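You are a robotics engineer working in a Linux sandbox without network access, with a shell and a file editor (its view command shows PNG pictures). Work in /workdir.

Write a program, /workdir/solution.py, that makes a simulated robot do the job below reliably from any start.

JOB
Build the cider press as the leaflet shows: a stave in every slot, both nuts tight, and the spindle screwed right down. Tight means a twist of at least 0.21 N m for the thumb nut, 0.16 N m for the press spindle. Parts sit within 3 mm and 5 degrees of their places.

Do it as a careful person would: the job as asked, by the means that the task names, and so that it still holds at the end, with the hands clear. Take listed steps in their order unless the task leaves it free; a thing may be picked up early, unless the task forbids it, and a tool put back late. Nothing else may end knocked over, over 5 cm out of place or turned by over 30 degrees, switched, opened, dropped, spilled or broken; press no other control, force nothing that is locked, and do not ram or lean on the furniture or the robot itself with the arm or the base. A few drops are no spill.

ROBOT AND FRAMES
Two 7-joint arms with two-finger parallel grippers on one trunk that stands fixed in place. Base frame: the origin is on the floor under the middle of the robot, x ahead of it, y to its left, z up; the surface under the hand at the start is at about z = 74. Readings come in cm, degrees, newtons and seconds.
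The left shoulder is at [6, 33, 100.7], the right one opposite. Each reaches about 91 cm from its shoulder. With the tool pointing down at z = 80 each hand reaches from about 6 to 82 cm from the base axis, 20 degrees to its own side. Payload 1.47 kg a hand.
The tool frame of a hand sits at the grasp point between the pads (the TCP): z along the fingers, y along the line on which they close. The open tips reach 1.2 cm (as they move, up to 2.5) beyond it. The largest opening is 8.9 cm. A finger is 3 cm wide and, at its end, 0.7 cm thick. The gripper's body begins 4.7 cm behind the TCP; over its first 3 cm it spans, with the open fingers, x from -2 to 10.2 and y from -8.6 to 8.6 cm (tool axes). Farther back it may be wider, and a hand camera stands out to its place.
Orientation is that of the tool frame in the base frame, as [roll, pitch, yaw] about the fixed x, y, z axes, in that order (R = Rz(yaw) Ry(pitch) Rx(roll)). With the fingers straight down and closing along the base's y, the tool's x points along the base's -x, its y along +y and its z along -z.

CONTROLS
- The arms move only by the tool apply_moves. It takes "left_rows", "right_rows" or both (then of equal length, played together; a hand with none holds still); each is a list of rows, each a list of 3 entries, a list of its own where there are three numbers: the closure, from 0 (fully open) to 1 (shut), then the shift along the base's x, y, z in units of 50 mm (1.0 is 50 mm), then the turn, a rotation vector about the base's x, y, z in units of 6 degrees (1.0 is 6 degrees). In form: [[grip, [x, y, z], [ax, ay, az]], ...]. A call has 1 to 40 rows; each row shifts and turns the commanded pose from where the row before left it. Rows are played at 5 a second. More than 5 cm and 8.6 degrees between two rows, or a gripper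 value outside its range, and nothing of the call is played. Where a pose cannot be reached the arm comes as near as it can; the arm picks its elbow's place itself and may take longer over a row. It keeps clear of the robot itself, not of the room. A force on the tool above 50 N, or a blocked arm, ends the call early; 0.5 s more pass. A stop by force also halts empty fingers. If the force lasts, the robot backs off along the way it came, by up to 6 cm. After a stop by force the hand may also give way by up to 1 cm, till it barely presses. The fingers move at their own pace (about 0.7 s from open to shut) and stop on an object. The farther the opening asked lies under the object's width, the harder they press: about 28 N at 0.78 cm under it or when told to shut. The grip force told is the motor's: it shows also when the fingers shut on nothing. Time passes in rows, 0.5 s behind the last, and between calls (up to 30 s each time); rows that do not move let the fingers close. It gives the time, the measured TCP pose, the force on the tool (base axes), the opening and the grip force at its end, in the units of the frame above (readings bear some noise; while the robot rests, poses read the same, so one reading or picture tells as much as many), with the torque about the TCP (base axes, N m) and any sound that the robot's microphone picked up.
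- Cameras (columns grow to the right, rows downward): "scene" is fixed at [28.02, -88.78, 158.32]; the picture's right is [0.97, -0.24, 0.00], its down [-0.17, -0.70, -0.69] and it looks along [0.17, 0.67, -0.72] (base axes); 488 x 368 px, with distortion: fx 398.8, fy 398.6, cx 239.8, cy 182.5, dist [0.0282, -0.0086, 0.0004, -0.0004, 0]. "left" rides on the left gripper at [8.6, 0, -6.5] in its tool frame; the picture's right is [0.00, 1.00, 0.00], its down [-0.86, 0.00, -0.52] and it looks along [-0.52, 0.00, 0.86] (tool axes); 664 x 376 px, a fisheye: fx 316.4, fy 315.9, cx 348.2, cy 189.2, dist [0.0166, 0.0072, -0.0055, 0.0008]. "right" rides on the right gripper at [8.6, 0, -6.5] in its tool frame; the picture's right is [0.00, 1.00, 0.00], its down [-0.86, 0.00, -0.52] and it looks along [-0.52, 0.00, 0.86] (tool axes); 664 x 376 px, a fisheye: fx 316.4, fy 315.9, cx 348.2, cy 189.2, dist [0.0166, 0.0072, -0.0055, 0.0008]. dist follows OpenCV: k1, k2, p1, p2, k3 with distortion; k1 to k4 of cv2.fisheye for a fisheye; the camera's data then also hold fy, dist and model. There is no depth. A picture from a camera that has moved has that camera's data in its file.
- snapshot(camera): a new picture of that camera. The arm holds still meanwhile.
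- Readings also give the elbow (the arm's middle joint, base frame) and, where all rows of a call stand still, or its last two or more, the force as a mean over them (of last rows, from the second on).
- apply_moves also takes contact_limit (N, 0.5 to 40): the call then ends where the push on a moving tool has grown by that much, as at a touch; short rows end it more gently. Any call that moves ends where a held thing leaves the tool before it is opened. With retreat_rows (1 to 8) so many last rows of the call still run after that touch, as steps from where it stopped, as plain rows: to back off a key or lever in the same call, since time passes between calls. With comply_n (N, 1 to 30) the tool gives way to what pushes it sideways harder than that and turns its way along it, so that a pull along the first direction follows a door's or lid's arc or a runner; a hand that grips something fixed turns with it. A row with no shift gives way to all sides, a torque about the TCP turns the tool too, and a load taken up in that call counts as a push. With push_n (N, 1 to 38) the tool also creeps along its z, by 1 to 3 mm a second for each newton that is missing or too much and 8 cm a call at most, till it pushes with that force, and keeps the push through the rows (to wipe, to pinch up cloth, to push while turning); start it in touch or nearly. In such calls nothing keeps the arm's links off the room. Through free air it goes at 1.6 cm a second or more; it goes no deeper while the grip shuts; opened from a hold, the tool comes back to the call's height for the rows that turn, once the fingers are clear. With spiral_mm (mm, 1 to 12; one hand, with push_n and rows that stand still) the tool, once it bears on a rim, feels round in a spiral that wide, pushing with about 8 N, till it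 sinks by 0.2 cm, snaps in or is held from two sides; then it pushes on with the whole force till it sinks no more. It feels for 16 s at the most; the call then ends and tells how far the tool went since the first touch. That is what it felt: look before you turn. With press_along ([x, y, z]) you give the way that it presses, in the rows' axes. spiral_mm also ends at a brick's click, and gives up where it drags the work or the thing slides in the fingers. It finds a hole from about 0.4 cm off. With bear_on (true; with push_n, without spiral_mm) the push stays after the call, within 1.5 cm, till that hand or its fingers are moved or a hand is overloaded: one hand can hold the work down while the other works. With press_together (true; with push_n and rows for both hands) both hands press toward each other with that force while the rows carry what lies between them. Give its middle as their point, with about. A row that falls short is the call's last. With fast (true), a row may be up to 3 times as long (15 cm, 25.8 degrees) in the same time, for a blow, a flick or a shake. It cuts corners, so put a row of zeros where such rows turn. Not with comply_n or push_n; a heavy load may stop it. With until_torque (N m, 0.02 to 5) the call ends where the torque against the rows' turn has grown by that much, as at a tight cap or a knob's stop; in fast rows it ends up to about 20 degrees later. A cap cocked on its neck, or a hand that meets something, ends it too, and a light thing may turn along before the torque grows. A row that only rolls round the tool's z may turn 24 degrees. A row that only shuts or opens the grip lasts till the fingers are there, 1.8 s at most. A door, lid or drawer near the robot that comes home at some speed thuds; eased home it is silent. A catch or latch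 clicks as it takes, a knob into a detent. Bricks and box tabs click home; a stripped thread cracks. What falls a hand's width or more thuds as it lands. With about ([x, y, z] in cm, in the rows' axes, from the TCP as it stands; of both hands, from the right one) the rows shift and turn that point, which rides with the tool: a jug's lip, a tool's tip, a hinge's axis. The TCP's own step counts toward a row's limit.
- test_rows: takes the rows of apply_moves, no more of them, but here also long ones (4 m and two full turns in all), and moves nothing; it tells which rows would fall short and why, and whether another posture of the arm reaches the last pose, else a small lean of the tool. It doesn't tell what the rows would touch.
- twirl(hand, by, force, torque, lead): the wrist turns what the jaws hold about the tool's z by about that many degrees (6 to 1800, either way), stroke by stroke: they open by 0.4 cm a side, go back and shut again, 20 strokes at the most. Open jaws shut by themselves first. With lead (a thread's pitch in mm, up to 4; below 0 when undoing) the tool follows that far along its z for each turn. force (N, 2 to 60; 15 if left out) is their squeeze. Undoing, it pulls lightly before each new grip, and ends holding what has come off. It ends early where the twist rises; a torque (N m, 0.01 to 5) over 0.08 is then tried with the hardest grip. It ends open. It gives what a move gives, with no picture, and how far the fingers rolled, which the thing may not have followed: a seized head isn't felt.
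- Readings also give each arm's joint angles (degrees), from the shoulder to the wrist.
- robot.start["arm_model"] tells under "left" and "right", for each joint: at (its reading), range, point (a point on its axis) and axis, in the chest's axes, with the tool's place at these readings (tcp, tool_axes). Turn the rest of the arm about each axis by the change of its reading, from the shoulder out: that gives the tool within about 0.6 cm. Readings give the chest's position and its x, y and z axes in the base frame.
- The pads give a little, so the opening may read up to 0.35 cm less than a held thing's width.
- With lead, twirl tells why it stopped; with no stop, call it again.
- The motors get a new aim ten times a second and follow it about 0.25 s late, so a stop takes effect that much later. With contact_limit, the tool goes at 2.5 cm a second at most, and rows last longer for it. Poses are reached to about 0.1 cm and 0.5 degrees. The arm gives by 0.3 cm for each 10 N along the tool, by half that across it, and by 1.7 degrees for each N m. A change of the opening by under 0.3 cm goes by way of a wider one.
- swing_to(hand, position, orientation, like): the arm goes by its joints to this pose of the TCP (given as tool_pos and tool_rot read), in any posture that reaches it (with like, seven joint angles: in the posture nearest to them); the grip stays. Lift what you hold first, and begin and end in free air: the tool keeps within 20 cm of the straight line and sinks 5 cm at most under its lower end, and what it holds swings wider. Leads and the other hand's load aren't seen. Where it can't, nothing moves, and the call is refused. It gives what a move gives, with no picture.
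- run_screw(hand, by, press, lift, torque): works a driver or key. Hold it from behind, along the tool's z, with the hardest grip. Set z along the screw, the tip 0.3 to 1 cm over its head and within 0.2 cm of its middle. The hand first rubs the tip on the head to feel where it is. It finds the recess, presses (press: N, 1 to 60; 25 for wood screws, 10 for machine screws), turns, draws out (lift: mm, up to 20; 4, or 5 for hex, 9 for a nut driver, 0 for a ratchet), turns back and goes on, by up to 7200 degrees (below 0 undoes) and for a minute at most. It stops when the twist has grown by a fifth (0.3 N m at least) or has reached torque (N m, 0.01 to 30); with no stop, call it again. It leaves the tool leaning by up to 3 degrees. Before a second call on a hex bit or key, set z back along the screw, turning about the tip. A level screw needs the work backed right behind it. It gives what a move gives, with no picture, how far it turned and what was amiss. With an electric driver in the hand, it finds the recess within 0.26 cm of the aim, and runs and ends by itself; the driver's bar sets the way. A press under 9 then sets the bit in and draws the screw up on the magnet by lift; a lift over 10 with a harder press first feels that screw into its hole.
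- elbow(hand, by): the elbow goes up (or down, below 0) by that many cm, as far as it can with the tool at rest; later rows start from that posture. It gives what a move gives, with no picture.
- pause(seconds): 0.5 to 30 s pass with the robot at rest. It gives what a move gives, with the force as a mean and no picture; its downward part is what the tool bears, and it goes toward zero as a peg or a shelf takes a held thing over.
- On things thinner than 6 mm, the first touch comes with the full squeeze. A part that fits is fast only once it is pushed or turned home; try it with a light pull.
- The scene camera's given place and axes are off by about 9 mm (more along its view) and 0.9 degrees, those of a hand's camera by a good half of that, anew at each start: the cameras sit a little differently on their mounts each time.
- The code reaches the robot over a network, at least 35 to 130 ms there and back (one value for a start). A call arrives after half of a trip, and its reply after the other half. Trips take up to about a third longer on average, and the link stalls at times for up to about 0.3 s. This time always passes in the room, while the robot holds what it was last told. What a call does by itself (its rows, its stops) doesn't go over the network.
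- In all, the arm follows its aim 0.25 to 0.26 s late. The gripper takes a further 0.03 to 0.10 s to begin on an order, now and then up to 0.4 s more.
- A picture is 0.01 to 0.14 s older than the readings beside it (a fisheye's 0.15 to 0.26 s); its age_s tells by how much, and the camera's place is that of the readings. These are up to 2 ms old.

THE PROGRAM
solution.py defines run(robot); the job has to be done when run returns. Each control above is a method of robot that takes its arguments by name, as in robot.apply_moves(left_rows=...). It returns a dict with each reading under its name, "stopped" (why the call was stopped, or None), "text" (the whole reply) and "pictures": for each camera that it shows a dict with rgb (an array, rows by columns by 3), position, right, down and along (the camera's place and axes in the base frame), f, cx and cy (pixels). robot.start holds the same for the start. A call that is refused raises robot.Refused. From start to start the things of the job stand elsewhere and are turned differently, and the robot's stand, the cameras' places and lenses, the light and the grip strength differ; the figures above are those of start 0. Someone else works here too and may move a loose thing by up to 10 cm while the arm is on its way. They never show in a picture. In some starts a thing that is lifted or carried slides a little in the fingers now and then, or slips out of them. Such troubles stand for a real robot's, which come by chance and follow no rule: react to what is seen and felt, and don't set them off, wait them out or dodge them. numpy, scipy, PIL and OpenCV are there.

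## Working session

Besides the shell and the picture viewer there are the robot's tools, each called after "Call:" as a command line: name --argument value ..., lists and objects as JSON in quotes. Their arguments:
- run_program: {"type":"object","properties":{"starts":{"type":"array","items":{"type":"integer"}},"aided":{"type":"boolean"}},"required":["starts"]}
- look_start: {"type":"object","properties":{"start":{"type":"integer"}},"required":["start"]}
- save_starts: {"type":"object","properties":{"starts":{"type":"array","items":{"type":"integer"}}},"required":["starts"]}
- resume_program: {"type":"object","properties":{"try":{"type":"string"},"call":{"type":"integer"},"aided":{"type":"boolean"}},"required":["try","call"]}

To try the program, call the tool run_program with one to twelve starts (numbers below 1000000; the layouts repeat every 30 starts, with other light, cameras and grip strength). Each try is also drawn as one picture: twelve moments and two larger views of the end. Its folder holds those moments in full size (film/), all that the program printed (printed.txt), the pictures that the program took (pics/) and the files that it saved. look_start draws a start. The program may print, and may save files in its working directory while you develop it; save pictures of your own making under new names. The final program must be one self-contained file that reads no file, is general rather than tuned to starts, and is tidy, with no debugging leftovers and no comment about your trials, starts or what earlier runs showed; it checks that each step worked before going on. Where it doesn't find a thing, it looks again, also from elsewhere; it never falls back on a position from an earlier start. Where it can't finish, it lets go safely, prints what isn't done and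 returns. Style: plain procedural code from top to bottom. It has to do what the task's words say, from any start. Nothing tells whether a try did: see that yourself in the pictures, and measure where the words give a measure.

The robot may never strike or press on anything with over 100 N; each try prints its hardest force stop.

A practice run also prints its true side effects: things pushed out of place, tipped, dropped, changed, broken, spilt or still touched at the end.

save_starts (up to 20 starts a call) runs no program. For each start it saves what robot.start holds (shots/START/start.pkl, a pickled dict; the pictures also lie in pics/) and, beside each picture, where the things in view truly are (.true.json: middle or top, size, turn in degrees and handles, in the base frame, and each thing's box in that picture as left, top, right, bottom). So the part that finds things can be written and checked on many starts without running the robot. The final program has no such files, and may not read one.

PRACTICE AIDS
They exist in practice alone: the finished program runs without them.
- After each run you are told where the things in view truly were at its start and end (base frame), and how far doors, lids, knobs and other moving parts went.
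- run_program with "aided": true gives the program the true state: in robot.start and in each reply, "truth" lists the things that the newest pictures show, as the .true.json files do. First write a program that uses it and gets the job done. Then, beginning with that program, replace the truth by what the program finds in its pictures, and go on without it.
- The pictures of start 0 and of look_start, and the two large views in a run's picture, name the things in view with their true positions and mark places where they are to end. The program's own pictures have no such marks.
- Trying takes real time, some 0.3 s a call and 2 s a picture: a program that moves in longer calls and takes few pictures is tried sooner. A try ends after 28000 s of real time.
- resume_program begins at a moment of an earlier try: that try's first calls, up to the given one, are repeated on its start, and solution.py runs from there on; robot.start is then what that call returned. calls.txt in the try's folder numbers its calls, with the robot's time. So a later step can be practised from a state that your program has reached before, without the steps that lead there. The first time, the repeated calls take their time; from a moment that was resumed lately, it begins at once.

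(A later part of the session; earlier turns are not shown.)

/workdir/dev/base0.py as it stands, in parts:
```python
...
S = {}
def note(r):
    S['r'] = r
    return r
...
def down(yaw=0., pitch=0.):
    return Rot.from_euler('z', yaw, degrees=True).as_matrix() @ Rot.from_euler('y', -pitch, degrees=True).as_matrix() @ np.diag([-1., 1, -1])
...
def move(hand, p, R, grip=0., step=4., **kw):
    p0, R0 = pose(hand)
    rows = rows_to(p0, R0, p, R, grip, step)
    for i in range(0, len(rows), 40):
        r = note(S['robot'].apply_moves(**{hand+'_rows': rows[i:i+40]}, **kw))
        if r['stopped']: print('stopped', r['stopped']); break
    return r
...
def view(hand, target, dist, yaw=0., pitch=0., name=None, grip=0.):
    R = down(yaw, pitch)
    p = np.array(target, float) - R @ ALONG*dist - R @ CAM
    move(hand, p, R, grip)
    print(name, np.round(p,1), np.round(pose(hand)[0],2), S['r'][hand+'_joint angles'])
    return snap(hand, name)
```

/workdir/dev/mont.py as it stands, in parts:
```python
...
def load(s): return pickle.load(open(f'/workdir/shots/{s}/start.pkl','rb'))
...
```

Call:
run_program --starts '[0]' --aided true

```text
start 0: the program crashed; ended at 5 s after 3 calls; force stops 0; side effects: none; picture: runs/004_start0/film.png
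truly, at the start (base frame, cm): oak stave middle [38.9, 17.7, 79.8], turned -78.0 degrees; oak stave middle [39.8, 13.8, 79.8], turned -78.0 degrees; oak stave middle [40.6, 9.9, 79.8], turned -78.0 degrees; oak stave middle [44.6, 19.0, 79.8], turned -78.0 degrees; oak stave middle [45.4, 15.1, 79.8], turned -78.0 degrees; oak stave middle [46.3, 11.1, 79.8], turned -78.0 degrees; oak stave middle [40.8, -30.4, 79.8], turned -83.0 degrees; oak stave middle [41.3, -34.3, 79.8], turned -83.0 degrees; oak stave middle [41.8, -38.3, 79.8], turned -83.0 degrees; oak stave middle [46.6, -29.6, 79.8], turned -83.0 degrees; oak stave middle [47.1, -33.6, 79.8], turned -83.0 degrees; oak stave middle [47.5, -37.6, 79.8], turned -83.0 degrees; pressing plate middle [49.9, -54.0, 77.0], turned -99.0 degrees; spacer block middle [56.7, -28.3, 75.5], turned 168.0 degrees; iron thrust block middle [34.8, -35.8, 75.6], turned -171.0 degrees; basket hoop middle [62.3, 14.9, 75.0], turned -119.0 degrees
truly, at the end (base frame, cm): oak stave middle [38.9, 17.7, 79.8], turned -78.0 degrees; oak stave middle [39.8, 13.8, 79.8], turned -78.0 degrees; oak stave middle [40.6, 9.9, 79.8], turned -78.0 degrees; oak stave middle [44.6, 19.0, 79.8], turned -78.0 degrees; oak stave middle [45.4, 15.1, 79.8], turned -78.0 degrees; oak stave middle [46.3, 11.1, 79.8], turned -78.0 degrees; oak stave middle [40.8, -30.4, 79.8], turned -83.0 degrees; oak stave middle [41.3, -34.3, 79.8], turned -83.0 degrees; oak stave middle [41.8, -38.3, 79.8], turned -83.0 degrees; oak stave middle [46.6, -29.6, 79.8], turned -83.0 degrees; oak stave middle [47.1, -33.6, 79.8], turned -83.0 degrees; oak stave middle [47.5, -37.6, 79.8], turned -83.0 degrees; pressing plate middle [49.9, -54.0, 77.0],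 turned -99.0 degrees; spacer block middle [56.7, -28.3, 75.5], turned 168.0 degrees; iron thrust block middle [34.8, -35.8, 75.6], turned -171.0 degrees; basket hoop middle [62.3, 14.9, 75.0], turned -119.0 degrees
time_s: 2.0
left_tool_pos: [34.86, 35.06, 111.76]
left_tool_rot: [-179.8, 0.0, 180.0]
left_force: [-0.3, 0.1, -0.6]
left_torque: [0.0, -0.01, 0.03]
left_gripper_width: 8.88
left_gripper_force: 0.1
left_joint angles: [29.1, -39.1, -21.0, 123.1, -12.9, 93.9, -168.3]
left_elbow: [-5.92, 41.86, 126.58]
right_tool_pos: [34.1, -19.26, 116.01]
right_tool_rot: [-180.0, 0.0, 180.0]
right_force: [0.0, -0.3, 0.8]
right_torque: [0.0, -0.02, 0.01]
right_gripper_width: 8.88
right_gripper_force: 0.1
right_joint angles: [66.1, -33.3, -25.3, 111.3, -13.7, 99.2, -137.6]
right_elbow: [3.36, -44.98, 127.69]
left joints allow a turn about the tool's z of: [80.0, -360.0]
chest position: [0.0, 0.0, 100.7]
chest axes: [[1.0, 0.0, 0.0], [0.0, 1.0, 0.0001], [0.0, -0.0001, 1.0]]
dict_keys(['stopped', 'text', 'time_s', 'left_tool_pos', 'left_tool_rot', 'left_force', 'left_torque', 'left_gripper_width', 'left_gripper_force', 'left_joint angles', 'left_elbow', 'right_tool_pos', 'right_tool_rot', 'right_force', 'right_torque', 'right_gripper_width', 'right_gripper_force', 'right_joint angles', 'right_elbow', "left joints allow a turn about the tool's z of", 'chest position', 'chest axes', 'truth', 'pictures']) dict_keys([])
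l0 [ 71.9 -12.  103.7] [ 72.02 -12.11 103.77] [46.2, 34.7, -40.2, 71.7, 18.8, 61.2, -171.2]
taken
Traceback (most recent call last):
  File "solution.py", line 43, in run
    view('right', [x, y, z], 18, 0, 22, 'l%d'%(i+1))
    ~~~~^^^^^^^^^^^^^^^^^^^^^^^^^^^^^^^^^^^^^^^^^^^^
  File "solution.py", line 33, in view
    move(hand, p, R, grip)
    ~~~~^^^^^^^^^^^^^^^^^^
  File "solution.py", line 18, in move
    p0, R0 = pose(hand)
             ~~~~^^^^^^
  File "solution.py", line 9, in pose
    return np.array(r[hand+'_tool_pos'], float), Rot.from_euler('xyz', r[hand+'_tool_rot'], degrees=True).as_matrix()
                    ~^^^^^^^^^^^^^^^^^^
KeyError: 'right_tool_pos'
```

Call:
run_program --starts '[0]'

```text
start 0: the program ran to its end; ended at 18 s after 19 calls; force stops 0; side effects: none; picture: runs/005_start0/film.png
truly, at the start (base frame, cm): oak stave middle [38.9, 17.7, 79.8], turned -78.0 degrees; oak stave middle [39.8, 13.8, 79.8], turned -78.0 degrees; oak stave middle [40.6, 9.9, 79.8], turned -78.0 degrees; oak stave middle [44.6, 19.0, 79.8], turned -78.0 degrees; oak stave middle [45.4, 15.1, 79.8], turned -78.0 degrees; oak stave middle [46.3, 11.1, 79.8], turned -78.0 degrees; oak stave middle [40.8, -30.4, 79.8], turned -83.0 degrees; oak stave middle [41.3, -34.3, 79.8], turned -83.0 degrees; oak stave middle [41.8, -38.3, 79.8], turned -83.0 degrees; oak stave middle [46.6, -29.6, 79.8], turned -83.0 degrees; oak stave middle [47.1, -33.6, 79.8], turned -83.0 degrees; oak stave middle [47.5, -37.6, 79.8], turned -83.0 degrees; pressing plate middle [49.9, -54.0, 77.0], turned -99.0 degrees; spacer block middle [56.7, -28.3, 75.5], turned 168.0 degrees; iron thrust block middle [34.8, -35.8, 75.6], turned -171.0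 degrees; basket hoop middle [62.3, 14.9, 75.0], turned -119.0 degrees
truly, at the end (base frame, cm): oak stave middle [38.9, 17.7, 79.8], turned -78.0 degrees; oak stave middle [39.8, 13.8, 79.8], turned -78.0 degrees; oak stave middle [40.6, 9.9, 79.8], turned -78.0 degrees; oak stave middle [44.6, 19.0, 79.8], turned -78.0 degrees; oak stave middle [45.4, 15.1, 79.8], turned -78.0 degrees; oak stave middle [46.3, 11.1, 79.8], turned -78.0 degrees; oak stave middle [40.8, -30.4, 79.8], turned -83.0 degrees; oak stave middle [41.3, -34.3, 79.8], turned -83.0 degrees; oak stave middle [41.8, -38.3, 79.8], turned -83.0 degrees; oak stave middle [46.6, -29.6, 79.8], turned -83.0 degrees; oak stave middle [47.1, -33.6, 79.8], turned -83.0 degrees; oak stave middle [47.5, -37.6, 79.8], turned -83.0 degrees; pressing plate middle [49.9, -54.0, 77.0], turned -99.0 degrees; spacer block middle [56.7, -28.3, 75.5], turned 168.0 degrees; iron thrust block middle [34.8, -35.8, 75.6], turned -171.0 degrees; basket hoop middle [62.3, 14.9, 75.0], turned -119.0 degrees
l0 [ 71.9 -12.  103.7] [ 72.   -12.12 103.8 ] [46.2, 34.6, -40.2, 71.8, 18.9, 61.2, -171.3]
taken
l1 [ 83.   2. 101.] [ 77.07  -5.53 102.31] [29.9, 60.6, -29.3, 23.9, 18.9, 78.4, -161.6]
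l2 [ 83.5  -7.  101. ] [ 77.15  -5.57 102.31] [29.8, 60.7, -29.2, 23.8, 18.8, 78.3, -161.7]
l3 [ 84. -17. 101.] [ 79.69 -10.32 101.66] [24.4, 60.3, -23.3, 25.5, 15.0, 74.9, -165.0]
l4 [ 84.5 -27.  101. ] [ 83.61 -25.06 100.67] [9.7, 61.2, -13.2, 24.8, 9.7, 72.4, -175.6]
l5 [ 80. -27.  94.] [ 80.12 -26.8   93.96] [7.7, 41.5, -3.7, 69.8, 0.4, 46.7, -174.9]
l6 [ 79.5 -17.   94. ] [ 79.43 -17.01  94.17] [15.5, 44.2, -3.5, 64.6, -3.0, 49.9, -164.9]
l7 [79. -7. 94.] [78.79 -7.02 94.07] [23.4, 52.3, -3.6, 50.8, -6.3, 56.6, -155.9]
l8 [78.5  2.  94. ] [78.56 -1.81 93.95] [26.6, 68.6, -3.4, 21.4, -6.8, 70.3, -153.1]
```

```bash
cd /workdir; cat > dev/show.py <<'E'
import pickle,sys,cv2,numpy as np
def img(f):
    r=pickle.load(open(f,'rb')); return list(r['pictures'].values())[0]
def grid(ims,cols,out,scale=1):
    ims=[cv2.resize(i,None,fx=scale,fy=scale,interpolation=cv2.INTER_CUBIC) if scale!=1 else i for i in ims]
    h=max(i.shape[0] for i in ims); w=max(i.shape[1] for i in ims)
    ims=[cv2.copyMakeBorder(np.ascontiguousarray(i),0,h-i.shape[0],0,w-i.shape[1],cv2.BORDER_CONSTANT) for i in ims]
    while len(ims)%cols: ims.append(ims[0]*0)
    cv2.imwrite(out,np.vstack([np.hstack(ims[i:i+cols]) for i in range(0,len(ims),cols)])[:,:,::-1])
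E
python3 -c "
import sys; sys.path.insert(0,'dev')
from show import *
grid([img(f'runs/005_start0/l{i}.pkl')['rgb'][::-1,::-1] for i in (0,)],1,'view/a.png',2.4)
grid([img(f'runs/005_start0/l{i}.pkl')['rgb'][::-1,::-1][60:,100:560] for i in (2,4,7,6)],2,'view/b.png',2)
"
```

```text
(no output)
```

View /workdir/view/a.png

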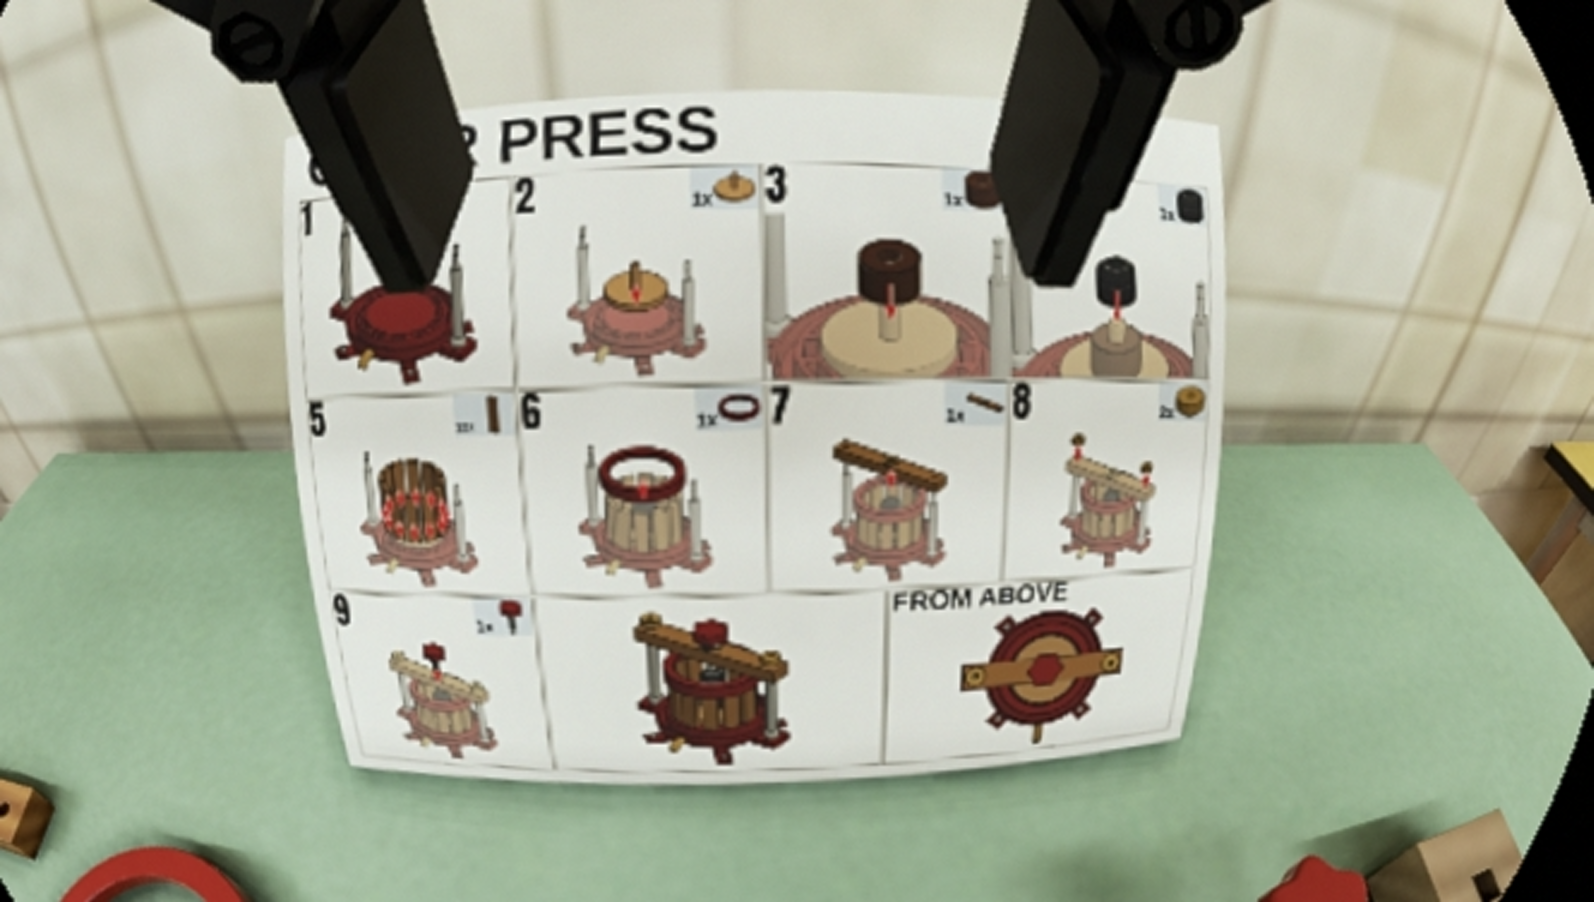

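View /workdir/view/b.png

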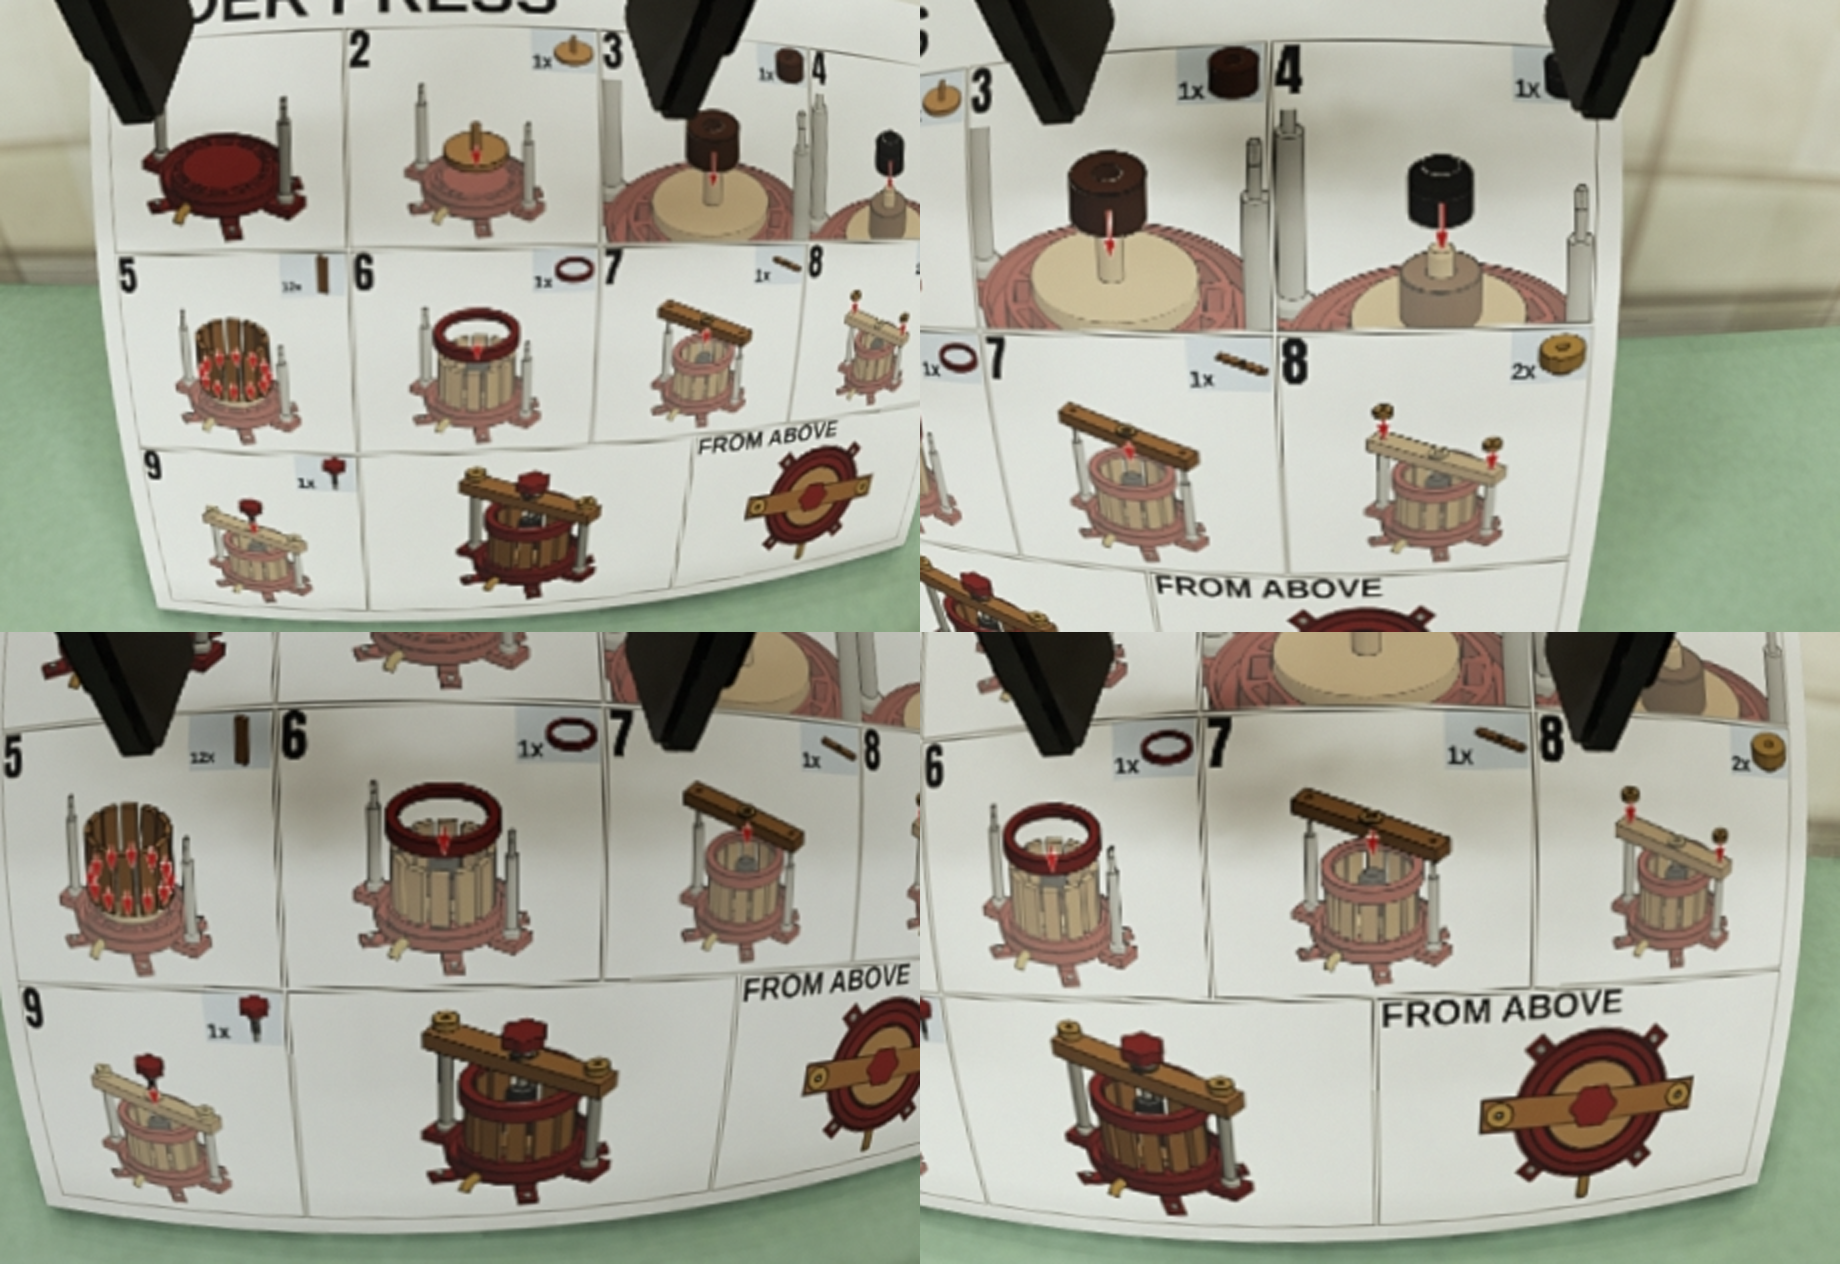

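```bash
cd /workdir; cat dev/base0.py > solution.py; cat >> solution.py <<'E'
def run(robot):
    S['robot'] = robot; note(robot.start)
    r = move('left', [35, 38, 112], down())
    c = [54.5, -6, 78]
    view('right', c, 32, 0, 0, 'b0')
    view('right', c, 30, 0, -28, 'b1')
    view('right', c, 30, 60, -15, 'b2')
    view('right', c, 30, 120, -15, 'b3')
    view('right', c, 30, 60, 0, 'b4')
    view('right', c, 30, -60, -15, 'b5')
    view('right', [54.5,-6,86], 28, 0, 20, 'b6')
    view('right', [44, -34, 82], 24, 0, -10, 'r0')
    view('right', [44, -34, 82], 24, 60, 0, 'r1')
    view('right', [57, -28, 76], 24, 0, -10, 's0')
    view('right', [65, -32, 78], 22, 0, 0, 's1')
    view('right', [65, -32, 78], 22, 60, 20, 's2')
    view('right', [64, -44, 76], 24, 0, -20, 'h0')
    view('right', [50, -54, 76], 22, 0, 0, 'p0')
    view('right', [50, -54, 76], 22, 0, 20, 'p1')
    view('right', [35, -36, 76], 24, 0, -10, 't0')
    move('right', [35, -40, 112], down())
    view('left', [62, 15, 75], 26, 0, -10, 'o0')
    view('left', [62, 15, 75], 24, -60, 10, 'o1')
    view('left', [68, 37, 75], 26, 0, -20, 'm0')
    view('left', [68, 37, 75], 20, 0, 10, 'm1')
    view('left', [51, 30, 75], 16, 0, 0, 'n0')
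    view('left', [51, 30, 75], 16, -70, 15, 'n1')
    move('left', [45, 30, 105], down())
    view('left', c, 30, 0, -28, 'c0')
    view('left', c, 30, -60, -15, 'c1')
    view('left', c, 30, -120, -15, 'c2')
    view('left', c, 30, -60, 0, 'c3')
    view('left', c, 30, 30, -15, 'c4')
E
python3 - <<'E'
import pickle,numpy as np,cv2
s=pickle.load(open('/workdir/shots/0/start.pkl','rb'))
def ray(p,u,v):
    K=np.array([[p['f'],0,p['cx']],[0,p['fy'],p['cy']],[0,0,1]])
    pt=np.array([[[u,v]]],float)
    x=(cv2.fisheye.undistortPoints(pt,K,p['dist']) if p['model']=='fisheye' else cv2.undistortPoints(pt,K,p['dist']))[0,0]
    d=p['right']*x[0]+p['down']*x[1]+p['along']; return d/np.linalg.norm(d)
def tri(l):
    A=0;b=0
    for c,u,v in l:
        p=s['pictures'][c]; d=ray(p,u,v); M=np.eye(3)-np.outer(d,d); A=A+M; b=b+M@p['position']
    return np.linalg.solve(A,b)
print('post',tri([('right',344,253),('left',275,279)]))
print('post',tri([('right',492,247),('left',275,279)]))
print('base',tri([('right',407,195),('left',223,203)]))
print('knob',tri([('right',276,257),('left',121,265)]))
print('nut',tri([('right',602,157),('left',522,149)]),tri([('right',579,184),('left',488,188)]))
print('beam',tri([('right',588,238),('left',525,256)]))
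E
```

```text
post [111.32429179 -19.44306996  34.22724064]
post [53.14866692  0.7698131  91.85300864]
base [53.06929106 -9.3344713  78.27676125]
knob [ 65.02565915 -32.39321086  80.74982653]
nut [45.93405942 32.90672648 75.44544321] [52.51854944 28.92999247 75.26598472]
beam [71.36448012 44.48976864 71.17998718]
```

```bash
cd /workdir; sed -i 's/c = \[54.5, -6, 78\]/c = [53.5, -9.5, 78]/; s/\[54.5,-6,86\], 28/[53.5,-9.5,86], 30/; s/\[51, 30, 75\]/[49.5, 31, 75]/g; s/\[68, 37, 75\]/[68, 41, 75]/g' solution.py
```

```text
(no output)
```

Call:
run_program --starts '[0]'

```text
start 0: the program ran to its end; ended at 61 s after 57 calls; force stops 0; side effects: none; picture: runs/006_start0/film.png
truly, at the start (base frame, cm): oak stave middle [38.9, 17.7, 79.8], turned -78.0 degrees; oak stave middle [39.8, 13.8, 79.8], turned -78.0 degrees; oak stave middle [40.6, 9.9, 79.8], turned -78.0 degrees; oak stave middle [44.6, 19.0, 79.8], turned -78.0 degrees; oak stave middle [45.4, 15.1, 79.8], turned -78.0 degrees; oak stave middle [46.3, 11.1, 79.8], turned -78.0 degrees; oak stave middle [40.8, -30.4, 79.8], turned -83.0 degrees; oak stave middle [41.3, -34.3, 79.8], turned -83.0 degrees; oak stave middle [41.8, -38.3, 79.8], turned -83.0 degrees; oak stave middle [46.6, -29.6, 79.8], turned -83.0 degrees; oak stave middle [47.1, -33.6, 79.8], turned -83.0 degrees; oak stave middle [47.5, -37.6, 79.8], turned -83.0 degrees; pressing plate middle [49.9, -54.0, 77.0], turned -99.0 degrees; spacer block middle [56.7, -28.3, 75.5], turned 168.0 degrees; iron thrust block middle [34.8, -35.8, 75.6], turned -171.0 degrees; basket hoop middle [62.3, 14.9, 75.0], turned -119.0 degrees
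truly, at the end (base frame, cm): oak stave middle [38.9, 17.7, 79.8], turned -78.0 degrees; oak stave middle [39.8, 13.8, 79.8], turned -78.0 degrees; oak stave middle [40.6, 9.9, 79.8], turned -78.0 degrees; oak stave middle [44.6, 19.0, 79.8], turned -78.0 degrees; oak stave middle [45.4, 15.1, 79.8], turned -78.0 degrees; oak stave middle [46.3, 11.1, 79.8], turned -78.0 degrees; oak stave middle [40.8, -30.4, 79.8], turned -83.0 degrees; oak stave middle [41.3, -34.3, 79.8], turned -83.0 degrees; oak stave middle [41.8, -38.3, 79.8], turned -83.0 degrees; oak stave middle [46.6, -29.6, 79.8], turned -83.0 degrees; oak stave middle [47.1, -33.6, 79.8], turned -83.0 degrees; oak stave middle [47.5, -37.6, 79.8], turned -83.0 degrees; pressing plate middle [49.9, -54.0, 77.0], turned -99.0 degrees; spacer block middle [56.7, -28.3, 75.5], turned 168.0 degrees; iron thrust block middle [34.8, -35.8, 75.6], turned -171.0 degrees; basket hoop middle [62.3, 14.9, 75.0], turned -119.0 degrees
b0 [45.6 -9.5 98.9] [45.4  -9.63 99.01] [68.9, -3.7, -37.3, 116.3, -2.5, 66.7, -147.3]
b1 [56.4 -9.5 98.2] [56.48 -9.35 98.04] [33.7, 49.9, -32.0, 44.6, 30.3, 117.3, -166.5]
b2 [ 52.6 -11.   98.3] [ 52.79 -11.02  98.34] [-23.2, 65.4, 100.4, 82.7, -65.3, 117.2, -175.3]
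b3 [ 54.4 -11.   98.3] [ 52.92 -11.    98.3 ] [-15.4, 84.7, 121.1, 81.8, -87.2, 136.3, -175.3]
b4 [ 50.  -15.5  97.2] [ 49.95 -15.47  97.16] [-33.1, 98.4, 128.8, 108.5, -86.4, 129.3, -166.5]
b5 [52.6 -8.  98.3] [52.81 -7.93 98.37] [-26.2, 96.2, 126.9, 93.8, -80.8, 117.3, -48.6]
b6 [ 40.4  -9.5 101.7] [ 40.34  -9.63 101.67] [-31.7, 90.9, 132.0, 129.5, -84.9, 125.3, -87.4]
r0 [ 42.7 -34.   96.5] [ 42.73 -33.81  96.33] [-64.3, 99.7, 128.3, 118.9, -67.4, 133.0, -117.2]
r1 [ 42.1 -37.3  96. ] [ 42.07 -37.07  96.14] [-56.4, 117.9, 145.2, 127.9, -81.3, 149.5, -175.6]
s0 [ 55.7 -28.   90.5] [ 55.95 -27.99  90.54] [-47.0, 95.6, 117.1, 96.6, -83.6, 124.2, -127.4]
s1 [ 62.2 -32.   90.3] [ 62.14 -32.01  90.31] [-49.6, 95.6, 116.3, 94.5, -94.1, 116.7, -137.8]
s2 [ 61.6 -37.9  88.6] [ 61.65 -35.43  89.34] [-64.8, 98.7, 112.6, 105.5, -90.9, 102.0, -174.9]
h0 [ 65.2 -44.   90.5] [ 65.16 -44.07  90.52] [-32.7, 79.2, 101.4, 42.3, -86.7, 125.4, -167.2]
p0 [ 47.2 -54.   88.3] [ 47.21 -53.91  88.37] [-93.6, 99.7, 113.9, 119.3, -87.3, 115.3, -156.0]
p1 [ 43.2 -54.   86.6] [ 43.31 -54.03  86.56] [-120.6, 104.5, 105.6, 142.3, -93.4, 92.4, -161.3]
t0 [ 33.7 -36.   90.5] [ 33.6  -35.93  90.48] [-100.2, 81.8, 117.0, 144.6, -55.7, 104.7, -129.9]
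o0 [60.  15.  91.4] [60.06 15.06 91.51] [42.2, 34.2, -34.3, 82.6, 20.7, 79.5, -174.8]
o1 [58.9 20.4 88.2] [58.94 19.68 88.68] [-48.1, 96.1, 110.7, 106.3, -89.8, 103.3, -175.3]
m0 [68.8 41.  91.5] [67.84 39.32 91.22] [-18.0, 76.7, 98.0, 24.6, -89.3, 123.4, -175.9]
m1 [64.4 41.  85.2] [64.48 40.94 85.14] [-66.7, 94.4, 104.1, 102.5, -97.2, 96.2, -146.4]
n0 [49.8 31.  82.2] [49.85 31.22 82.19] [-73.1, 96.8, 102.4, 127.3, -88.1, 103.9, -126.0]
n1 [49.  32.5 82. ] [49.19 31.92 81.91] [-83.2, 99.2, 100.1, 133.3, -88.4, 94.2, -175.4]
c0 [56.4 -9.5 98.2] [54.28 -1.47 99.71] [18.4, 66.9, 81.2, 21.4, -55.3, 124.4, -130.8]
c1 [52.6 -8.  98.3] [53.96 -1.95 99.55] [18.5, 66.4, 79.7, 23.2, -54.4, 123.8, -133.5]
c2 [54.4 -8.  98.3] [53.88 -1.93 99.45] [19.2, 66.3, 78.8, 22.4, -54.5, 124.1, -135.4]
c3 [50.  -3.5 97.2] [50.12 -3.5  97.31] [-13.4, 68.1, 100.3, 85.2, -68.5, 101.3, -164.1]
c4 [ 52.  -10.4  98.3] [ 51.93 -10.44  98.27] [5.7, 66.3, 87.7, 54.4, -54.0, 101.2, -85.1]
```

```bash
cd /workdir; python3 -c "
import sys; sys.path.insert(0,'dev')
from show import *
R='runs/006_start0/'
grid([img(R+f'{n}.pkl')['rgb'][:340,110:570] for n in ('b0','b1','b5','b6')],2,'view/a.png',2)
grid([img(R+f'{n}.pkl')['rgb'][60:320,190:510] for n in ('r0','r1','s0','s1','s2','p0','p1','t0','h0')],3,'view/b.png',2)
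grid([img(R+f'{n}.pkl')['rgb'][20:340,110:570] for n in ('o0','o1','m1','n0')],2,'view/c.png',2)
"
```

```text
(no output)
```

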